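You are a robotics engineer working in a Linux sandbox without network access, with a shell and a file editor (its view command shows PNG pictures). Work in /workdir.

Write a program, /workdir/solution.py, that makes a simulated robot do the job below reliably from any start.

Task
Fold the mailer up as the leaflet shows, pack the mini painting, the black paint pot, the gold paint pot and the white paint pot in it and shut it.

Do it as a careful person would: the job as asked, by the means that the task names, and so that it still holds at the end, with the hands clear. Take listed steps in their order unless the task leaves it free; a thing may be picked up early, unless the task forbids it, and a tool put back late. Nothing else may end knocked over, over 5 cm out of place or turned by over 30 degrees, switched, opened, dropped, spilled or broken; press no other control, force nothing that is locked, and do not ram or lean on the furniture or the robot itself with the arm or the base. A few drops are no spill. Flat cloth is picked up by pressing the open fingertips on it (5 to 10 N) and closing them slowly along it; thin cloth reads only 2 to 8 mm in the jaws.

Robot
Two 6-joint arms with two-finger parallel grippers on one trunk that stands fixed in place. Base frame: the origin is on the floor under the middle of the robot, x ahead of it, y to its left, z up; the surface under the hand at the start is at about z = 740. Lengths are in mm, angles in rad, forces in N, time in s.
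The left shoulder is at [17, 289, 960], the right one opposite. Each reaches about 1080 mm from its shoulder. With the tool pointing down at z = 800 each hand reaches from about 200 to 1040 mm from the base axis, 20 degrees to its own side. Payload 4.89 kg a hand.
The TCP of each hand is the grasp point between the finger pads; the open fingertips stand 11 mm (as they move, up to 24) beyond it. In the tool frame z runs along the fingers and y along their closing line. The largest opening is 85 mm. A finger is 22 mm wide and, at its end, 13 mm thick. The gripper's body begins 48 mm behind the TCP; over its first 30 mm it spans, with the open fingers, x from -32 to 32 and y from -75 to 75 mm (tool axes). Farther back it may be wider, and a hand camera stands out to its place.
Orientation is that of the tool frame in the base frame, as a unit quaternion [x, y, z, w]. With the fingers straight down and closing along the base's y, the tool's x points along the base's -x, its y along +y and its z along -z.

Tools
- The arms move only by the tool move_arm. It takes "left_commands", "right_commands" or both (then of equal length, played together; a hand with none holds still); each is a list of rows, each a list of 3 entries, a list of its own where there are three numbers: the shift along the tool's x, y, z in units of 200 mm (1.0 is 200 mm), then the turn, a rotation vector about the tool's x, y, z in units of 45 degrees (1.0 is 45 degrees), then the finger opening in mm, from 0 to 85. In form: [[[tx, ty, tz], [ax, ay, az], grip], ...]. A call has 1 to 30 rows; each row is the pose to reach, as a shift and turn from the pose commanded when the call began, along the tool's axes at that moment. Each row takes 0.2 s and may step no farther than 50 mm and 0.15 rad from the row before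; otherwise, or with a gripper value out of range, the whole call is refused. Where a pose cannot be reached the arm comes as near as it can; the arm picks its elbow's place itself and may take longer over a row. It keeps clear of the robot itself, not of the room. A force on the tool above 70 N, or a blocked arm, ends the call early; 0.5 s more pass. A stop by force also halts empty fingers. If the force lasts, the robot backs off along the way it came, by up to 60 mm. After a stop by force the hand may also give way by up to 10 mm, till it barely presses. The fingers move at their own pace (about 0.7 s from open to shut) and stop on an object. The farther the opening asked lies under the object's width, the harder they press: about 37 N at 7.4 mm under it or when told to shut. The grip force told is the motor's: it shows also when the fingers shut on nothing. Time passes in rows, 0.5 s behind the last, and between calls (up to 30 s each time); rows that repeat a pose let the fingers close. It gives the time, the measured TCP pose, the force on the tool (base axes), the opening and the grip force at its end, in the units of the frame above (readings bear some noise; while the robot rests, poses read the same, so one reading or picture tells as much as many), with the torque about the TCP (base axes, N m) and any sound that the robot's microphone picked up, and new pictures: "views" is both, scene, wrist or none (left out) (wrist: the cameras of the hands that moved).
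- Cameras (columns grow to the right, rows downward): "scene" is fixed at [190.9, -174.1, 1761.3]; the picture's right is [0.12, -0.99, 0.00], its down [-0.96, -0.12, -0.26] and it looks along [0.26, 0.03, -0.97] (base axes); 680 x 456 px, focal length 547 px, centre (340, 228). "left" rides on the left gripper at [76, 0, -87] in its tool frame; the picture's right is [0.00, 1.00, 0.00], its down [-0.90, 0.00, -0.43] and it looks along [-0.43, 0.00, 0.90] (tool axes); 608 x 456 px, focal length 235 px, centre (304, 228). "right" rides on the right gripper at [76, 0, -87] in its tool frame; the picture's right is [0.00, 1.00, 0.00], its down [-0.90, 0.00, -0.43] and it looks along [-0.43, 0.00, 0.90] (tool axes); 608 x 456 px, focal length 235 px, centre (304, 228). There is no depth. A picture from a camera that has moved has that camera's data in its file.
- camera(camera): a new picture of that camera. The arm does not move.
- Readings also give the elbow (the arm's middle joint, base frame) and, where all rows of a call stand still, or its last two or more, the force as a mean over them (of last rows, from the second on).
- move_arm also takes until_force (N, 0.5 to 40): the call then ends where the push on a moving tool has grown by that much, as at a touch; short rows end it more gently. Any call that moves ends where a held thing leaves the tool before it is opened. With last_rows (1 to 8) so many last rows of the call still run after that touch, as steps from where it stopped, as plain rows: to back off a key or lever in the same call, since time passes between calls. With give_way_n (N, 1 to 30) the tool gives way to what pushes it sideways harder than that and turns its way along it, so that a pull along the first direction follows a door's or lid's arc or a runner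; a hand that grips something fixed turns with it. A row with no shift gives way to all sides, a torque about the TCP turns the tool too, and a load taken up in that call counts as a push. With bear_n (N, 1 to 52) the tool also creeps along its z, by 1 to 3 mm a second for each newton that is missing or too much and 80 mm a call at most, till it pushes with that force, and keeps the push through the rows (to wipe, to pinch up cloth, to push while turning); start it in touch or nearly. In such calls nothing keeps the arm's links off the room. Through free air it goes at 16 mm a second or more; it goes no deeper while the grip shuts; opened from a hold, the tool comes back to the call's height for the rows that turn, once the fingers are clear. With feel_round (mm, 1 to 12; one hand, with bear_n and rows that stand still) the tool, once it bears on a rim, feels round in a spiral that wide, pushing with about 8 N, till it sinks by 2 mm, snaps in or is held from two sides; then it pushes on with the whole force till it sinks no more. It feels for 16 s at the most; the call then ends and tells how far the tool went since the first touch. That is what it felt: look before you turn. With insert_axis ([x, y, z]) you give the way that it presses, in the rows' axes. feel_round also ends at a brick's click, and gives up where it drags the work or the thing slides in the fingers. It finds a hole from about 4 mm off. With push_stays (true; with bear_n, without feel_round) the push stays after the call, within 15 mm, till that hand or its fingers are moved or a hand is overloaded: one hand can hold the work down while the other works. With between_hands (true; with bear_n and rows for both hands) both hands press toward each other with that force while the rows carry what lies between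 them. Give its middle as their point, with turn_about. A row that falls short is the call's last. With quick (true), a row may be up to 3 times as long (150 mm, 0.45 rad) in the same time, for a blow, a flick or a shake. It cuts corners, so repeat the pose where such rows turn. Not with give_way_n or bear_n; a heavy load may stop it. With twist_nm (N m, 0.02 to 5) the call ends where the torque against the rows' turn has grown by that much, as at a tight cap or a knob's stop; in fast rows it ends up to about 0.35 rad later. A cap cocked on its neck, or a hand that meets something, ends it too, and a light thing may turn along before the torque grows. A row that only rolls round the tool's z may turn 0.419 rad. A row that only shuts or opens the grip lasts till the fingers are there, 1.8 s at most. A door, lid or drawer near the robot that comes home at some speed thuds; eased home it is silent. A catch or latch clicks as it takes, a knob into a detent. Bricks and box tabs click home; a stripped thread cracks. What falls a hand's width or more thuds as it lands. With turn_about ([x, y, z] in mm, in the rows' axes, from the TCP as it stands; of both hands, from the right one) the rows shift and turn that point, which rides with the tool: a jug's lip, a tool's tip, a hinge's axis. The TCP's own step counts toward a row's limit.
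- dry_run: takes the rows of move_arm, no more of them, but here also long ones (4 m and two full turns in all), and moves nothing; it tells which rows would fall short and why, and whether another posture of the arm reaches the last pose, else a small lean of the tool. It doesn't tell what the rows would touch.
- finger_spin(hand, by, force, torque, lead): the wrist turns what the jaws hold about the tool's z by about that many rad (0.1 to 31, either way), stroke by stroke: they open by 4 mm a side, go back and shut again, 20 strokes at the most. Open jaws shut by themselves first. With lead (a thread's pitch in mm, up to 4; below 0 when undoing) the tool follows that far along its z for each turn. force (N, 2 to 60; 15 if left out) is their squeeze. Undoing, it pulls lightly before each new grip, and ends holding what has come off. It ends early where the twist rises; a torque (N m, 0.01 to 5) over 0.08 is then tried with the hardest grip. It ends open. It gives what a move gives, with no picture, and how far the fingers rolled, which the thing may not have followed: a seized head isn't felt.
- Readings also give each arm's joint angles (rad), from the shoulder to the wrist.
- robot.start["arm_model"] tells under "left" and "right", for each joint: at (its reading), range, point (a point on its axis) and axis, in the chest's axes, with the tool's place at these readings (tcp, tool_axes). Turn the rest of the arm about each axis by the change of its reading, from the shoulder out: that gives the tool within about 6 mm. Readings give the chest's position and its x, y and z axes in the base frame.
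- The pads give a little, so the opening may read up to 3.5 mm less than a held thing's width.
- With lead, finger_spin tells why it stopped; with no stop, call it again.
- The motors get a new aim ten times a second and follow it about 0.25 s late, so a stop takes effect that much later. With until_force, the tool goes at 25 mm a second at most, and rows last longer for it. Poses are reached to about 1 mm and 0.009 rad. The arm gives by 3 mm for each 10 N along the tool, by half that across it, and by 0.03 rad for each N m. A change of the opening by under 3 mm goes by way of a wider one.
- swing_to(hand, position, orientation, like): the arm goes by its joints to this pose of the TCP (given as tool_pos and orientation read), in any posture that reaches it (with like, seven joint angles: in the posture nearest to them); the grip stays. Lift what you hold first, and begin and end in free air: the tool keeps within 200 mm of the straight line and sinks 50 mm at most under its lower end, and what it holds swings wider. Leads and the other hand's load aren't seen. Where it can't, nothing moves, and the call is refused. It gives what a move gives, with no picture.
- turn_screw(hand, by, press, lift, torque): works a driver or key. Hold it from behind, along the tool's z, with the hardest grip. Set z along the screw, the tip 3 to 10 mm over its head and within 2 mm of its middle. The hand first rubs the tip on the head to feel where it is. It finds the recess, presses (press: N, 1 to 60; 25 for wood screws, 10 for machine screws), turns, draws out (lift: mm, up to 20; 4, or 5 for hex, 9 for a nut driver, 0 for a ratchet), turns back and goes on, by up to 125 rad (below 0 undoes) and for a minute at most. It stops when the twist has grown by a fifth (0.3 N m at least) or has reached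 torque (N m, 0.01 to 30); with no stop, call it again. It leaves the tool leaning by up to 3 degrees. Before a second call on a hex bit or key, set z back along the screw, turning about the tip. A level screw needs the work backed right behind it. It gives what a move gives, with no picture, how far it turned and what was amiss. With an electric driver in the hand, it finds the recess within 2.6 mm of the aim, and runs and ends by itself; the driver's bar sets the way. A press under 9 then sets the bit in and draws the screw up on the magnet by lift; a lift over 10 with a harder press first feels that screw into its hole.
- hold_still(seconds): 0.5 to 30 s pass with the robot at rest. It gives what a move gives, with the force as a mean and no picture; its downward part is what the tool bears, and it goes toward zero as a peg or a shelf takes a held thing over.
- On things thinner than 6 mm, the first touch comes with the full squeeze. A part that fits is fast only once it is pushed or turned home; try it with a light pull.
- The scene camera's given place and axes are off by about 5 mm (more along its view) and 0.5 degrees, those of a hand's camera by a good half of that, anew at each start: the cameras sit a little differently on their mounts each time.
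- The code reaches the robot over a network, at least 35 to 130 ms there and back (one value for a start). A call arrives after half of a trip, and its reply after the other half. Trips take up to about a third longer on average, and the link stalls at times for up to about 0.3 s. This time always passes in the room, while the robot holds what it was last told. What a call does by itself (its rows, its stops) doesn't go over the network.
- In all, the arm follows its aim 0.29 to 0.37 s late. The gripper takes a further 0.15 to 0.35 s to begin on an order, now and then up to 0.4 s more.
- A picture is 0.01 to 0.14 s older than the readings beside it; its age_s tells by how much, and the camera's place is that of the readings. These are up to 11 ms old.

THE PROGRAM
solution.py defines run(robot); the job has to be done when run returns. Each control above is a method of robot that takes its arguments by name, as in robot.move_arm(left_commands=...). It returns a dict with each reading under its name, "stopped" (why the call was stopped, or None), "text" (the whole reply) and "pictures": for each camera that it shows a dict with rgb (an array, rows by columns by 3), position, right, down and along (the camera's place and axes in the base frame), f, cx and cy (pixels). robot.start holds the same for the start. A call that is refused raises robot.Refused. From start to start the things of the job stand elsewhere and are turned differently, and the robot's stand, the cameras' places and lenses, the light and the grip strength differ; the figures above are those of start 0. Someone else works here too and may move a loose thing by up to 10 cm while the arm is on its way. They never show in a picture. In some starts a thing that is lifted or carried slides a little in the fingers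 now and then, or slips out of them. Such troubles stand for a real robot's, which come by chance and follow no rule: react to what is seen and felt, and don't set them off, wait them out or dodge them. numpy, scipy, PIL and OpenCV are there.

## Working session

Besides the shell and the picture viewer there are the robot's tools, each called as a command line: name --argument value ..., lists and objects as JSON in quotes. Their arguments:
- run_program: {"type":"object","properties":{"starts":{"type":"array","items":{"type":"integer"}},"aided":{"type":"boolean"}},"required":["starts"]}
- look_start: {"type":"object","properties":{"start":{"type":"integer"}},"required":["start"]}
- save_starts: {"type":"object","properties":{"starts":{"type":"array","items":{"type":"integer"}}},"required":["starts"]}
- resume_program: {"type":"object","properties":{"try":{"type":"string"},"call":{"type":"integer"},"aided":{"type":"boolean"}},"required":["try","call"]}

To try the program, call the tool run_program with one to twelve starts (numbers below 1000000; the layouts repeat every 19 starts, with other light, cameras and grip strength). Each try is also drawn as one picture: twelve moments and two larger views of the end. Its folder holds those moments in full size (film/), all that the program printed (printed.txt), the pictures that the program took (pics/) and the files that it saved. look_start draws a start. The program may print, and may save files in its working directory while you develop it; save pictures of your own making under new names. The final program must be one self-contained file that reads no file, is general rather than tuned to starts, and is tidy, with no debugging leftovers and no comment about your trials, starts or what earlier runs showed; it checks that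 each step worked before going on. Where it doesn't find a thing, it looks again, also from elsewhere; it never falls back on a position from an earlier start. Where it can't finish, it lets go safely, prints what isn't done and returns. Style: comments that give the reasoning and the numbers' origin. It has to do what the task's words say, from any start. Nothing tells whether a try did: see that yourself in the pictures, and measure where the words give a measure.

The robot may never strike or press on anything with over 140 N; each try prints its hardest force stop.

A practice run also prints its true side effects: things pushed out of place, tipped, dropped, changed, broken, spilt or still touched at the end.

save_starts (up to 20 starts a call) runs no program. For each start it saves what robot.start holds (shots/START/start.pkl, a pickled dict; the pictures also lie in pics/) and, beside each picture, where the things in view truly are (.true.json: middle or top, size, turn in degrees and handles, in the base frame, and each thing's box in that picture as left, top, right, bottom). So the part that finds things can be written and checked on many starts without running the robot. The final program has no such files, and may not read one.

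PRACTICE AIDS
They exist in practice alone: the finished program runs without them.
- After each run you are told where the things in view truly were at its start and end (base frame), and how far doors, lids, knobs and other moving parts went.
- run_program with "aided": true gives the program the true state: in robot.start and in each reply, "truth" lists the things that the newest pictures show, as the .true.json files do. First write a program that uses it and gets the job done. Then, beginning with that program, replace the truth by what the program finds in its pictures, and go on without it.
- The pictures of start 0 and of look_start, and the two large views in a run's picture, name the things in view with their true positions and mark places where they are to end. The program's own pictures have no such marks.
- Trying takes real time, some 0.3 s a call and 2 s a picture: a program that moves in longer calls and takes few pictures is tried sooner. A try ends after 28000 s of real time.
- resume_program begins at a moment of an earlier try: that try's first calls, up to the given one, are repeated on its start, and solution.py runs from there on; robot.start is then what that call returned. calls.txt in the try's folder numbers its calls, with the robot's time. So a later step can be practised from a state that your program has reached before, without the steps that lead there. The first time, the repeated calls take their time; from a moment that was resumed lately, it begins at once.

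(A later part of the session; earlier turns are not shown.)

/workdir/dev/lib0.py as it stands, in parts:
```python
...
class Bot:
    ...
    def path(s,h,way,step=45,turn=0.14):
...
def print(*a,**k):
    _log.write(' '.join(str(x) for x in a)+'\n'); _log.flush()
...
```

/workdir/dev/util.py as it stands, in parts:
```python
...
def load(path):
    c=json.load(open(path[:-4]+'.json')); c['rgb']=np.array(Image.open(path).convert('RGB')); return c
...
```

```bash
cd /workdir && grep -E "drag|lay_out|STOP|SOUND" runs/040_start53/log.txt | head -40 | cut -c1-150; echo; awk '/roll_in/{f=1} /pack_all/{f=0} f' runs/040_start53/log.txt | cut -c1-170 | grep -v "^  SEE.*moved 0 $"; cut -c1-170 runs/039_start32/log.txt | tail -22
```

```text
  SEE 2 arrive:281<drag moved 0 
11s #10 drag:330  | l[1 0 3] g85.1
17s #14 drag:335 mail@[551 230 741]3t0 | l[  9 100   2] g86.7 F[-1 -4 12]
18s #15 drag:337  | l[ 0  1 23] g85.2
  SEE 3 look:275<lay_out moved 49 
24s #20 lay_out:393  | r[ -55 -327  224] g0.3
  SEE 4 arrive:281<drag moved 0 
31s #26 drag:330  | l[0 0 2] g85.4
36s #30 drag:335 mail@[551 254 741]1t0 | l[ 2 48  2] g86.4 F[-1 -4 11]
38s #31 drag:337  | l[ 1  0 22] g84.9
  SEE 5 look:275<lay_out moved 25 
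44s #36 lay_out:393  | r[ -43 -329  223] g0.3
  SEE 6 arrive:281<drag moved 0 
50s #42 drag:330  | l[-1  0  3] g85.1 F[1 0 2]
56s #46 drag:335 mail@[551 266 741]0t0 | l[-1 23  1] g87.0 F[-2 -5 14]
57s #47 drag:337  | l[-1  0 23] g85.1
  SEE 7 look:275<lay_out moved 13 
   SOUND 208 heard: click
   STOP 222 stopped in row 2 (right hand): the held thing left the tool; the commanded pose is now the measured one
   SOUND 222 heard: click
   STOP 283 stopped in row 1 (left hand): the held thing left the tool; the commanded pose is now the measured one
   STOP 392 stopped in row 5 (left hand): the held thing left the tool; the commanded pose is now the measured one

323s #190 roll_in:523 B=84 | l[-241  -12   49] g42.8
325s #191 roll_in:524 lo=89 lt=5 li=4 | l[-121  -14  101] g42.8
328s #192 roll_in:525 lo=91 lt=78 li=12 | l[-73 -15  61] g42.8
330s #193 roll_in:526 lfe=96 lbe=94 lt=92 li=47 | l[-72  -3  20] g43.4
331s #194 roll_in:528 lfe=91 lbe=91 lt=94 li=56 | l[-76  -3  17] g32.8 F[0 0 2]
332s #195 roll_in:528 lo=89 li=67 | l[-82  -3  17] g23.7
333s #196 roll_in:528 lbe=89 lt=80 li=88 | l[-85  -3  17] g18.5 F[4 0 6]
334s #197 roll_in:528 lt=76 li=104 | l[-88  -3  16] g9.8 F[ 0 -3  9]
336s #198 roll_in:529  | l[-88  -3  16] g9.8 F[ 0 -2  8]
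337s #199 let_go:304  | r[ 53 -47  28] g29.9
338s #200 let_go:306  | r[ 69 -47  84] g29.9
342s #201 look:274 lt=78 li=102 | r[140 -37 224] g0.0
  SEE 23 look:275<fold_tray moved 5 
345s #205 lift_side:506  | r[227 -14  14] g0.0
346s #206 lift_side:507 mail@[510 309 752]-90t7 | l[-90  -8  16] g9.8 F[0 1 7]
348s #207 lift_side:508 lt=80 li=100 | r[200 -13  12] g0.0
   SOUND 208 heard: click
349s #208 lift_side:510 ro=13 rt=7 ri=6 mail@[510 308 743]-90t1 | l[-87  -8  16] g9.8 F[-2 -1  7] | r[197 -14  19] g0.0
352s #209 lift_side:511 ro=84 | r[104 -15 102] g0.0
354s #210 lift_side:512 rt=1 ri=1 mail@[510 307 741]-90t0 | r[215 -15  83] g0.0
357s #211 look:274  | r[141 -37 224] g0.0
  SEE 24 look:275<lift_side moved 1 
360s #215 roll_in:523  | r[240 -10  53] g43.3
363s #216 roll_in:524 ro=88 rt=5 ri=4 | r[121  -9 104] g42.7
365s #217 roll_in:525 ro=91 rt=76 ri=12 | r[ 73 -10  63] g43.4
368s #218 roll_in:526 rbe=94 rt=94 ri=42 | r[72  3 23] g43.4 F[0 0 2]
369s #219 roll_in:528 rfe=93 rbe=92 ri=52 | r[76  3 20] g32.7 F[0 0 2]
370s #220 roll_in:528 rfe=89 rbe=90 ro=89 rt=96 ri=65 | r[81  2 19] g22.6
372s #221 roll_in:528 rt=82 ri=85 | r[84  2 19] g18.3 F[-2  0  5]
   STOP 222 stopped in row 2 (right hand): the held thing left the tool; the commanded pose is now the measured one
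   SOUND 222 heard: click
375s #223 roll_in:528 ri=98 | r[88 -2 13] g9.6 F[-1  2  4]
376s #224 roll_in:529  | r[87 -2 13] g9.6 F[2 1 1]
378s #225 let_go:304  | r[86 -2 13] g30.2
379s #226 let_go:306  | r[ 87 -15  71] g30.2
380s #227 let_go:304  | l[-88  -8  16] g29.4
382s #228 let_go:306  | l[-87 -20  75] g29.4
383s #229 arrive:280  | l[-84   6 104] g0.0 | r[86  7 99] g0.0
384s #233 arrive:285 mail@[511 309 741]-91t0 | l[-84   7  75] g0.0 | r[86  6 71] g0.0
387s #234 seat_tabs:537 li=98 rt=87 ri=92 | l[-84   6  59] g0.0 F[ 3  1 10] | r[85  6 59] g0.0 F[ 1 -2 13]
388s #235 seat_tabs:538  | l[-86   5  92] g0.0 | r[84  5 89] g0.0
391s #236 look:274  | l[-139  -41  224] g0.0 | r[140 -41 221] g0.0
  SEE 26 look:275<seat_tabs moved 3 
394s #240 arrive:280  | l[-110  -20  114] g50.0
373s #3 press: F=90 B=90 Lid=1 T=38 lw=90 rw=90 @[505 306 741]-90.0 t0 | r tip[ 94.6 -12.   54.8] err[ 0.1 -0.1  3.9] F[ 0.4 -1.1  6.2] g50.1
374s #4 press: F=90 B=90 Lid=1 T=38 lw=90 rw=90 @[505 307 741]-90.0 t0 | r tip[ 93.5 -12.1  54.6] err[ 0.3  0.2 12.5] F[ 4.9 -1.3 22.1] g50.9
377s #5 behind lid: F=90 B=90 Lid=1 T=38 lw=90 rw=90 @[505 307 741]-90.0 t0 | l tip[ -8.5  25.2 154. ] err[ 1.5 -1.6  1. ] F[ 0.5 -0.7 -0.1] g84.9
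382s #7 narrowed: F=90 B=91 Lid=52 T=38 lw=90 rw=90 @[505 307 741]-90.0 t0 | l tip[ -9.3 -41.2 117.8] err[ 0.8 -1.5  1.3] F[0.1 0.5 2.1] g56.5
383s #8 flap 40: F=90 B=91 Lid=52 T=38 lw=90 rw=90 @[505 307 741]-90.0 t0 | l tip[ -9.2 -39.6 111.2] err[ 0.9 -1.6  0.9] F[-0.7  1.2  2.1] g56.5
384s #9 flap 55: F=90 Lid=52 T=49 lw=90 rw=90 @[505 307 741]-90.0 t0 | l tip[ -9.3 -37.2 105.5] err[ 0.7 -1.3  1.2] F[0.5 0.8 1.5] g56.5
386s #10 flap 70: F=90 Lid=52 T=63 lw=90 rw=90 @[505 307 741]-90.0 t0 | l tip[ -9.3 -33.5  99.1] err[ 0.8 -1.5  1. ] F[ 0.8 -0.7  0.5] g56.5
387s #11 flap 85: F=90 Lid=52 T=78 lw=90 rw=90 @[505 307 741]-90.0 t0 | l tip[ -9.3 -28.   93. ] err[ 0.7 -2.   1.2] F[-0.7 -1.8  1.8] g56.6
388s #12 flap 100: F=90 B=91 Lid=52 T=94 lw=90 rw=90 @[505 307 741]-90.0 t0 | l tip[ -9.5 -20.1  87.1] err[ 0.5 -2.   1.2] F[-0.1 -3.8  4. ] g57.4
390s #13 flap 110: F=90 B=91 Lid=52 T=104 lw=90 rw=90 @[506 307 741]-90.0 t0 | l tip[ -9.3 -14.   85. ] err[ 0.8 -1.9  2.7] F[-1.6 -3.4  6.3] g58.4
392s #14 flap 118: F=90 B=91 Lid=52 T=117 lw=90 rw=90 @[506 307 741]-90.0 t0 | l tip[-9.4 -7.7 82.7] err[ 0.6 -0.9  2.9] F[-0.5 -0.4  6.7] g59.3
393s #15 lid 58: F=90 B=91 Lid=57 T=115 lw=90 rw=90 @[506 307 741]-90.0 t0 | l tip[ -9.2 -11.   78.2] err[ 0.9 -1.   3.3] F[-2.7 -0.9  5.7] g58.6
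394s #16 lid 64: F=90 B=91 Lid=62 T=112 lw=90 rw=90 @[506 307 741]-90.0 t0 | l tip[ -9.1 -13.6  73.8] err[ 1.  -0.5  3.2] F[-1.9 -1.5  7.2] g58.1
396s #17 lid 70: F=90 B=91 Lid=67 T=107 lw=90 rw=90 @[506 307 741]-90.0 t0 | l tip[ -9.4 -17.1  70.2] err[ 0.7 -1.1  3.2] F[-0.5 -1.1  5.2] g58.1
398s #21 opened: F=90 B=91 Lid=72 T=103 lw=90 rw=90 @[505 308 741]-90.0 t0 | l tip[ -9.6 -32.1  71.9] err[0.4 0.1 2.1] F[-0.1  4.   3.9] g85.9
399s #25 lid 90: F=89 B=91 Lid=91 T=88 lw=90 rw=90 @[505 308 741]-90.0 t0 | l tip[ -9.7 -33.7  64. ] err[ 0.4 -0.8  2.2] F[-1.1  1.5  5.1] g85.1
401s #29 lifted: F=89 B=91 Lid=91 T=88 lw=90 @[505 308 741]-90.0 t0 | l tip[-9.1 -7.7 85.9] err[ 1.  -2.4  1. ] F[-0.3  0.3  0.2] g0.0
415s #35 lid home: F=89 B=91 Lid=92 T=88 lw=90 @[505 308 741]-90.0 t0 | l tip[ -8.8 -23.5  54.1] err[ 1.3 -1.1 -0.1] F[-0.4  0.2  3. ] g0.0
417s #39 off 15: F=89 B=91 Lid=92 T=88 lw=90 rw=90 @[506 308 741]-90.0 t0 | l tip[ -8.8 -23.2  68.3] err[ 1.3 -0.8 -0.9] F[ 0.  -0.1 -0.1] g0.0
420s #44 off: F=89 B=91 Lid=92 T=88 lw=90 rw=90 @[506 308 741]-90.0 t0 | l tip[ -8.9 -22.2 159. ] err[ 1.2  0.2 -0.2] F[ 0.  -0.4 -0.6] g0.0
440s #48 later: F=89 B=91 Lid=92 T=88 lw=90 rw=90 @[506 308 741]-90.0 t0 | l tip[ -8.9 -22.2 159. ] err[ 1.2  0.2 -0.2] F[-0.  0. -0.] g0.0
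443s #52 after: F=89 B=91 Lid=92 T=88 rw=90 @[506 308 741]-90.0 t0
```

```bash
cd /workdir && for r in 016_start2 016_start15 017_start8 019_start8; do echo == $r; cut -c1-175 runs/$r/log.txt | grep -v press | head -12; done; cat dev/kin.py | head -30; python3 -c "
import pickle
s=pickle.load(open('shots/0/start.pkl','rb')); print(s['arm_model']['left'])"
```

```text
== 016_start2
6s #3 slide 0.25 want [490.5 160.5 740. ] -53:  @[480 144 741]-63.0 t0 | l tip[-117.1    0.6    2.2] err[0.9 0.5 2.5] F[1.7 1.2 4.2] g85.4
8s #4 slide 0.50 want [507. 187. 740.] -35:  @[485 150 742]-59.0 t0 | l tip[-117.1    0.9    2.2] err[0.8 0.9 2.5] F[2.  0.9 6.3] g85.4
9s #5 slide 0.75 want [523.5 213.5 740. ] -18:  @[494 156 741]-53.0 t0 | l tip[-116.2    0.7    2.4] err[1.7 0.6 2.7] F[2.7 1.9 9.2] g85.4
11s #6 slide 1.00 want [540. 240. 740.] 0:  @[504 159 741]-48.0 t0 | l tip[-116.8    0.3    2.1] err[1.2 0.2 2.4] F[-1.3  2.1  9.3] g86.3
12s #7 rest:  @[504 159 741]-48.0 t0 | l tip[-116.8    0.3    2. ] err[1.2 0.2 2.3] F[-2.   1.9  8.8] g86.3
13s #9 up:  @[504 159 742]-48.0 t0
19s #12 slide 0.25 want [503.  184.2 740. ] -36:  @[501 168 741]-44.0 t0 | l tip[-116.7    0.5    2.4] err[1.2 0.5 2.7] F[2.2 0.4 4.9] g85.7
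20s #13 slide 0.50 want [502.  209.5 740. ] -24:  @[500 176 741]-40.0 t0 | l tip[-117.4    0.3    2.1] err[0.6 0.2 2.4] F[1.7 1.  5.7] g85.7
22s #14 slide 0.75 want [501.  234.8 740. ] -12:  @[502 184 741]-36.0 t0 | l tip[-116.5    0.4    2.1] err[1.4 0.4 2.4] F[0.3 0.8 4.6] g85.7
23s #15 slide 1.00 want [500. 260. 740.] 0:  @[505 191 741]-33.0 t0 | l tip[-117.2   -0.1    2.3] err[ 0.7 -0.1  2.6] F[1.2 0.  8.8] g85.7
24s #16 rest:  @[505 191 741]-33.0 t0 | l tip[-117.3   -0.1    2.2] err[ 0.6 -0.1  2.5] F[0.5 0.5 8.4] g85.7
26s #18 up:  @[505 191 742]-33.0 t0
== 016_start15
6s #3 slide 0.25 want [549.  194.2 740. ] 5:  @[550 188 741]5.0 t0 | l tip[-117.3   -1.6    2. ] err[ 0.7 -1.5  2.3] F[-0.2 -2.9  6.8] g86.0
7s #4 slide 0.50 want [546.  209.5 740. ] 3:  @[547 203 742]3.0 t0 | l tip[-117.1   -0.2    1.8] err[ 0.8 -0.1  2.1] F[ 0.5 -3.1  5. ] g86.0
8s #5 slide 0.75 want [543.  224.8 740. ] 2:  @[543 216 741]2.0 t0 | l tip[-117.5   -1.5    1.7] err[ 0.4 -1.4  2. ] F[ 0.7 -4.1  8.3] g86.4
9s #6 slide 1.00 want [540. 240. 740.] 0:  @[542 231 742]0.0 t0 | l tip[-115.9   -0.5    1.8] err[ 2.1 -0.3  2.1] F[ 0.7 -2.2  6. ] g86.4
11s #7 rest:  @[542 231 742]0.0 t0 | l tip[-115.9   -0.3    1.8] err[ 2.1 -0.2  2.1] F[ 0.1 -2.6  6.5] g86.4
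12s #9 up:  @[541 232 742]0.0 t0
16s #12 slide 0.25 want [530.8 239.  740. ] 0:  @[535 235 741]-1.0 t0 | l tip[-116.5   -1.1    2.4] err[ 1.4 -1.1  2.7] F[ 2.  -1.1  3.5] g85.7
17s #13 slide 0.50 want [520.5 246.  740. ] 0:  @[528 240 741]-1.0 t0 | l tip[-115.1   -0.2    2.1] err[ 2.9 -0.1  2.4] F[ 2.6 -1.3  6.9] g86.0
18s #14 slide 0.75 want [510.2 253.  740. ] 0:  @[519 244 741]-1.0 t0 | l tip[-116.    -0.4    2.2] err[ 1.9 -0.3  2.5] F[ 2.2 -2.6  7.2] g86.0
19s #15 slide 1.00 want [500. 260. 740.] 0:  @[509 250 742]-1.0 t0 | l tip[-116.3   -1.6    1.8] err[ 1.7 -1.5  2.1] F[ 3.4 -1.7  7. ] g86.0
20s #16 rest:  @[509 250 741]-1.0 t0 | l tip[-116.4   -1.6    1.8] err[ 1.6 -1.5  2.1] F[ 3.1 -1.5  7.6] g86.0
21s #18 up:  @[508 251 742]-1.0 t0
== 017_start8
9s #4 down:  @[447 303 741]-114.0 t0 | r tip[  28.1 -126.    -0.5] err[ 0.1 -0.1  0.9] F[ 2.6 -0.5  3.7] g0.2
10s #5 edge 0.0:  @[447 303 741]-114.0 t0 | r tip[  27.8 -117.3   -0.2] err[-0.2 -3.7  1.2] F[  0.1 -10.2   3.8] g0.2
12s #6 edge -1.2:  @[447 303 741]-114.0 t0 | r tip[  27.9 -116.9   -0.1] err[-0.1 -4.3  1.3] F[  0.4 -12.5   4.2] g0.2
14s #7 lifted:  @[448 303 741]-113.0 t0 | r tip[  27.9 -100.6   33.5] err[-0.1 -0.2 -1. ] F[ 0.4 -0.   0.1] g0.2
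16s #8 let go:  @[448 303 741]-113.0 t0 | r tip[  27.9 -119.     1.5] err[-0.2  0.7 -1.5] F[-0.9 -0.5 -0.4] g0.2
21s #9 over:  @[449 303 741]-113.0 t0 | r tip[ 27.4 -26.3  22.6] err[-0.6 -0.  -0.4] F[-0.2 -0.1  0. ] g0.2
30s #10 held:  @[449 303 741]-113.0 t0 | r tip[ 27.4 -26.3  22.6] err[-0.6 -0.  -0.4] F[0.  0.1 0.1] g0.2
32s #11 released:  @[449 303 741]-113.0 t0 | r tip[ 28.5 -87.4  90.2] err[ 0.5 -0.   0.2] F[-0.1  0.3  0.7] g0.2
33s #13 front:  @[449 303 742]-113.0 t0
41s #16 gripped:  @[449 303 742]-113.0 t0 | l tip[-33.5 -53.1  30.5] err[ 1.3 -0.2  0.4] F[-0.1 -0.1 -0.1] g0.0
46s #17 shifted:  @[449 303 742]-113.0 t0 | l tip[-35.1 -53.6  29.2] err[-0.1 -0.7 -0.9] F[ 0.4 -0.3 -0. ] g0.0
52s #21 A:  @[449 303 742]-113.0 t0
== 019_start8
8s #4 down:  @[447 303 741]-114.0 t0 | r tip[  28.5 -125.9   -0.3] err[ 0.6 -0.   1.1] F[0.3 0.6 1.4] g0.2
   STOP 5 stopped in row 6 (left hand): the force on the tool passed its limit at 70 N (the readings are from after the stop); the
TROUBLE stopped in row 6 (left hand): the force on the tool passed its limit at 70 N (the readings are from after the stop); the commanded pose is now the measured one
import numpy as np
from scipy.spatial.transform import Rotation as Rot
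def rod(a,t):
    K=np.array([[0,-a[2],a[1]],[a[2],0,-a[0]],[-a[1],a[0],0]]); return np.eye(3)+np.sin(t)*K+(1-np.cos(t))*K@K
class Arm:
    def __init__(s,start,h):
        m=start['arm_model'][h]; s.idx=[0,1,3,4,5,6]
        s.at=np.array(m['at'])[s.idx]; s.rng=np.array(m['range'])[s.idx]
        s.pt=np.array(m['point'])[s.idx]+[0,0,960]; s.ax=np.array(m['axis'])[s.idx]; s.ax/=np.linalg.norm(s.ax,axis=1)[:,None]
        s.tcp=np.array(m['tcp'])+[0,0,960]; s.R=np.array(m['tool_axes']).T
    def fk(s,q):
        R=np.eye(3); t=np.zeros(3); P=[];A=[]
        for i in range(6):
            P.append(R@s.pt[i]+t); A.append(R@s.ax[i])
            r=rod(s.ax[i],q[i]-s.at[i]); t=t+R@(s.pt[i]-r@s.pt[i]); R=R@r
        return R@s.tcp+t,R@s.R,np.array(P),np.array(A)
    def ik(s,p,R,q0,n=30):
        q=np.array(q0,float)
        for _ in range(n):
            p1,R1,P,A=s.fk(q); e=np.r_[p-p1,300*Rot.from_matrix(R@R1.T).as_rotvec()]
            if np.abs(e).max()<0.05: break
            J=np.r_[np.cross(A,p1-P).T,300*A.T]
            d=J.T@np.linalg.solve(J@J.T+25*np.eye(6),e); q+=d*min(1,0.3/np.abs(d).max())
        return q,np.linalg.norm(e)
{'at': [0.31503, 0.1967, 0.0, 1.68407, 1.88112, 1.57062, 0.31573], 'range': [[-2.96706, 2.96706], [-1.65806, 1.95477], [0.0, 0.0], [0.03491, 2.86234], [-1.15192, 4.76475], [-2.96706, 2.96706], [-3.05433, 3.05433]], 'point': [[60.0, 420.0, 0.0], [17.2, 288.8, 0.0], [17.2, 288.8, 0.0], [136.8, 387.6, 416.8], [491.8, 271.9, 297.2], [452.4, 151.2, 297.2], [547.5, 120.2, 197.3]], 'axis': [[0.0, 0.0, -1.0], [0.3099, 0.9508, 0.0], [0.0, 0.0, 0.0], [0.3099, 0.9508, 0.0], [-0.3099, -0.9508, 0.0], [0.9508, -0.3099, 0.0003], [-0.0002, 0.0003, 1.0]], 'slides': [False, False, False, False, False, False, False], 'tcp': [547.5, 120.1, 55.2], 'tool_axes': [[-1.0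, -0.0006, -0.0002], [-0.0006, 1.0, -0.0003], [0.0002, -0.0003, -1.0]]}
```

```bash
cd /workdir && cat > dev/sh.py <<'E'
import pickle,glob,cv2,numpy as np,sys
def shot(path):
    d=pickle.load(open(path,'rb'))
    for p in d['pics'].values(): p['rgb']=cv2.imdecode(p['png'],1)[...,::-1].copy()
    return d
def sheet(ims,cols,path,scale=1):
    ims=[cv2.resize(i,None,fx=scale,fy=scale,interpolation=cv2.INTER_AREA) for i in ims]; h=max(i.shape[0] for i in ims); w=max(i.shape[1] for i in ims)
    out=np.zeros((h*((len(ims)+cols-1)//cols),w*cols,3),np.uint8)
    for k,i in enumerate(ims): out[k//cols*h:k//cols*h+i.shape[0],k%cols*w:k%cols*w+i.shape[1]]=i
    cv2.imwrite(path,out[...,::-1])
E
python3 - <<'E'
import sys; sys.path.insert(0,'/workdir/dev')
from sh import *
for f in sorted(glob.glob('/workdir/runs/040_start53/shot*.pkl')): print(f[-7:-4],pickle.load(open(f,'rb'))['tag'][:28],end='; ')
ims=[]
for s in (38,42,43,44,49,54):
    d=shot(f'/workdir/runs/040_start{s}/shot001.pkl'); ims+=[d['pics']['left']['rgb']]
sheet(ims,3,'/workdir/tmp/a.png',0.8)
E
```

```text
001 survey; 002 arrive:281<drag; 003 look:275<lay_out; 004 arrive:281<drag; 005 look:275<lay_out; 006 arrive:281<drag; 007 look:275<lay_out; 008 calibrate:399<fold_tray; 009 calibrate:399<fold_tray; 010 arrive:281<raise_front; 011 look:275<raise_front; 012 arrive:281<raise_flap; 013 look:275<raise_flap; 014 arrive:281<raise_back; 015 look:275<raise_back; 016 arrive:281<take_front; 017 look:275<fold_tray; 018 look:275<tuck_ears; 019 arrive:281<take_front; 020 look:275<fold_tray; 021 look:275<tuck_ears; 022 look:275<lift_side; 023 look:275<fold_tray; 024 look:275<lift_side; 025 arrive:281<seat_tabs; 026 look:275<seat_tabs; 027 arrive:281<pack_all; 028 pack_all:664<run; 029 sight mini painting pick:610; 030 sight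 mini painting pick:614; 031 sight mini painting put_in:6; 032 sight mini painting pack:655; 033 sight black paint pot pick:6; 034 sight black paint pot pick:6; 035 sight black paint pot put_in; 036 sight black paint pot pack:6; 037 sight gold paint pot pick:61; 038 sight gold paint pot pick:61; 039 sight gold paint pot put_in:; 040 sight gold paint pot pack:65; 041 sight white paint pot pick:6; 042 sight white paint pot pick:6; 043 sight white paint pot put_in; 044 sight white paint pot pack:6; 045 look:275<pack_all; 046 arrive:281<fold_wing; 047 look:275<fold_wing; 048 arrive:281<fold_wing; 049 look:275<fold_wing; 050 arrive:281<shut; 051 look:275<shut; 052 arrive:281<shut; 
```

View /workdir/tmp/a.png

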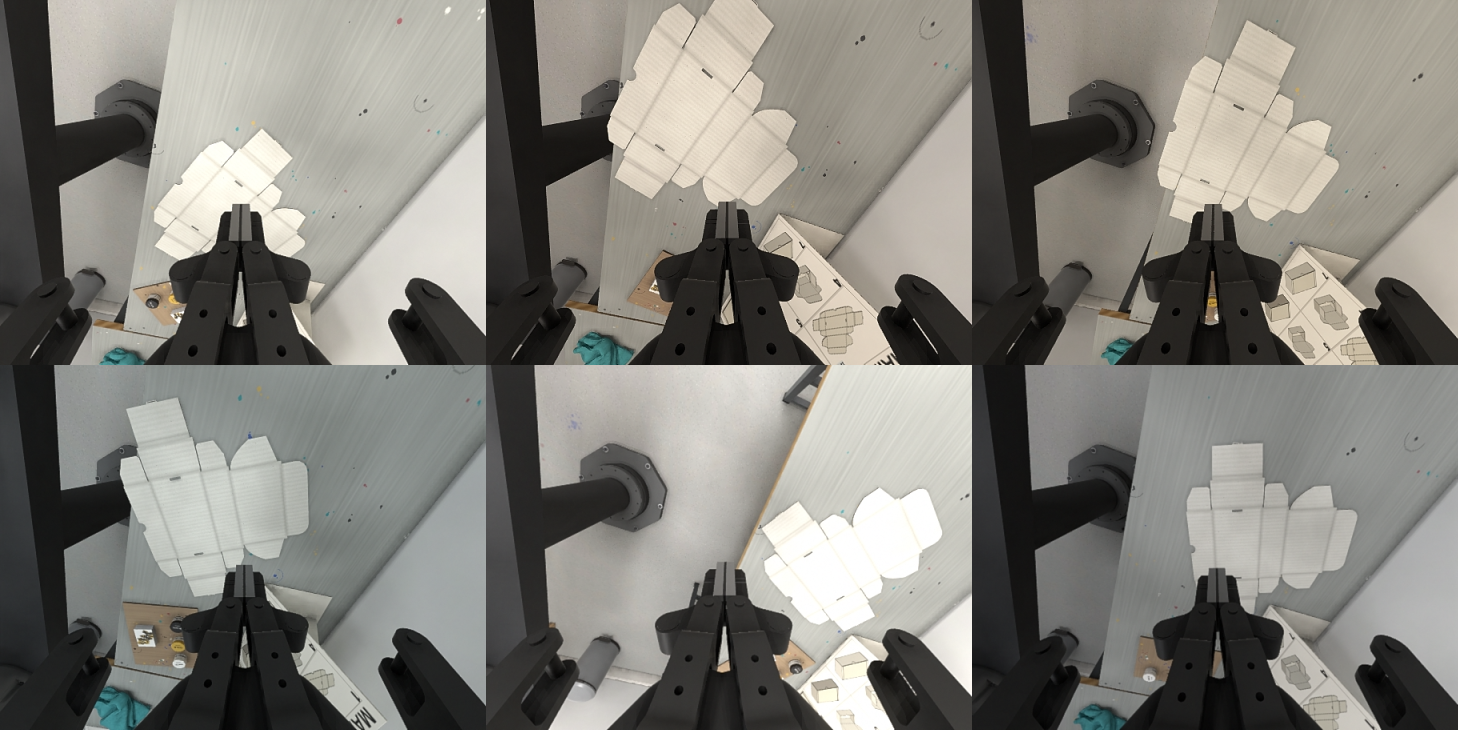

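```bash
cd /workdir && cat runs/019_start8/log.txt | cut -c1-200; cat runs/017_start8/log.txt | head -4| cut -c1-200; tail -4 runs/019_start8/calls.txt | cut -c1-400; ls runs/019_start8/film runs/019_start8; python3 - <<'E'
import sys; sys.path.insert(0,'/workdir/dev')
from sh import *
f=sorted(glob.glob('/workdir/runs/019_start8/film/*'))
sheet([cv2.imread(x)[...,::-1] for x in f[-2:]],2,'/workdir/tmp/a.png',0.8)
E
```

```text
7s #3 press:  @[447 303 741]-114.0 t0 | l tip[-20.4  25.9   7.8] err[ 0.1 -0.2 13.3] F[ 6.4 -5.9 46.3] g0.1
8s #4 down:  @[447 303 741]-114.0 t0 | r tip[  28.5 -125.9   -0.3] err[ 0.6 -0.   1.1] F[0.3 0.6 1.4] g0.2
   STOP 5 stopped in row 6 (left hand): the force on the tool passed its limit at 70 N (the readings are from after the stop); the
TROUBLE stopped in row 6 (left hand): the force on the tool passed its limit at 70 N (the readings are from after the stop); the commanded pose is now the measured one
6s #3 press:  @[447 303 741]-114.0 t0 | l tip[-28.2  23.9   7.8] err[ 0.4 -0.2 12.4] F[ 6.  -4.4 43.4] g0.1
9s #4 down:  @[447 303 741]-114.0 t0 | r tip[  28.1 -126.    -0.5] err[ 0.1 -0.1  0.9] F[ 2.6 -0.5  3.7] g0.2
10s #5 edge 0.0:  @[447 303 741]-114.0 t0 | r tip[  27.8 -117.3   -0.2] err[-0.2 -3.7  1.2] F[  0.1 -10.2   3.8] g0.2
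12s #6 edge -1.2:  @[447 303 741]-114.0 t0 | r tip[  27.9 -116.9   -0.1] err[-0.1 -4.3  1.3] F[  0.4 -12.5   4.2] g0.2
2 4.8 s move_arm
3 6.6 s move_arm
4 8.1 s move_arm
5 9.6 s move_arm
runs/019_start8:
calls.txt
film
film.png
log.txt
pics
printed.txt
solution.py

runs/019_start8/film:
00_0s.png
01_0s.png
02_0s.png
03_0s.png
04_0s.png
05_0s.png
06_7s.png
07_7s.png
08_7s.png
09_7s.png
10_10s.png
11_10s.png
```

View /workdir/tmp/a.png

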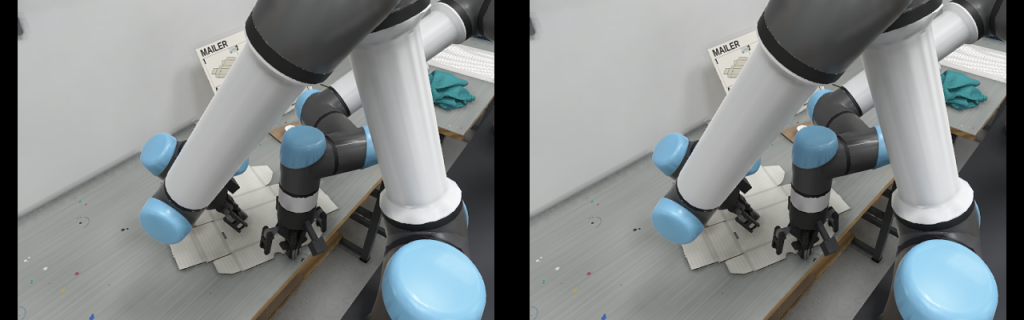

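```bash
cd /workdir && cut -c1-230 runs/033_start32/log.txt | head -16; python3 - <<'E'
import sys; sys.path.insert(0,'/workdir/dev')
from sh import *
ims=[]
for n,c in ((7,'left'),(11,'right'),(15,'left'),(18,'right'),(21,'left'),(26,'left'),(45,'right'),(49,'left'),(10,'right')):
    d=shot(f'/workdir/runs/040_start53/shot{n:03d}.pkl'); ims+=[d['pics'][c]['rgb']]
sheet(ims,3,'/workdir/tmp/a.png',1)
E
```

```text
304s #6 seated: lo=90 lt=82 li=97 ro=90 rt=81 ri=98 @[509 306 741]-90.0 t0 | r tip[87.3  5.7 59.5] err[ 1.4 -0.2  5. ] F[ 0.5 -0.7  5.5] g0.2
304s #6 seated: lo=90 lt=82 li=97 ro=90 rt=81 ri=98 @[509 306 741]-90.0 t0 | l tip[-86.6   5.1  58.8] err[-0.6 -0.7  4.3] F[ 0.4 -3.  13.4] g0.0
309s #11 after: lo=90 lt=83 li=97 ro=90 rt=81 ri=98 @[509 307 741]-90.0 t0
[478.9  58.6 831.7]
322s #20 picked: B=86 Lid=4 T=49 @[509 307 741]-90.0 t0 | r tip[427.6  23.   14.8] err[ 1.7 -1.   1.8] F[-0.  -0.2  0.2] g50.1
326s #21 above: B=86 Lid=4 T=49 @[509 307 741]-90.0 t0 | r tip[-21.4  -1.2  85. ] err[ 0.6 -1.2  2.7] F[ 0.4 -0.4 -0.5] g50.1
328s #22 down: B=86 Lid=4 @[510 310 741]-90.0 t0 | r tip[-20.6   4.9  12.9] err[ 1.4 -0.1  2.6] F[ 0.9 -0.2  0.3] g50.1
334s #26 nudged: B=86 Lid=4 @[509 315 741]-90.0 t0 | r tip[-11.7   5.2  14.7] err[1.3 0.2 2.7] F[0.  0.9 0.5] g0.1
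   box [509. 315. 740.] -90.0 [('mini', array([-43.,  -2.,  11.]), 0), ('blac', array([397., 122.,  18.]), 0), ('gold', array([473., 103.,  18.]), 0), ('whit', array([548.,  84.,  18.]), 0)]
345s #37 picked: B=86 Lid=4 T=49 @[510 313 741]-89.0 t0 | r tip[392.6 129.7  19.1] err[ 1.6 -1.4  2.2] F[-0.1 -0.   0.1] g39.5
   STOP 38 stopped in row 11 (right hand): the held thing left the tool; the commanded pose is now the measured one
347s #38 above: B=86 Lid=4 T=49 @[510 313 741]-89.0 t0 | r tip[135.1  39.3  86.3] err[0. 0. 0.] F[ 1.4  0.4 -1. ] g0.1
   STOP 39 stopped in row 14 (right hand): the force on the tool passed its limit at 85 N (the readings are from after the stop); t
TROUBLE stopped in row 14 (right hand): the force on the tool passed its limit at 85 N (the readings are from after the stop); the commanded pose is now the measured one
```

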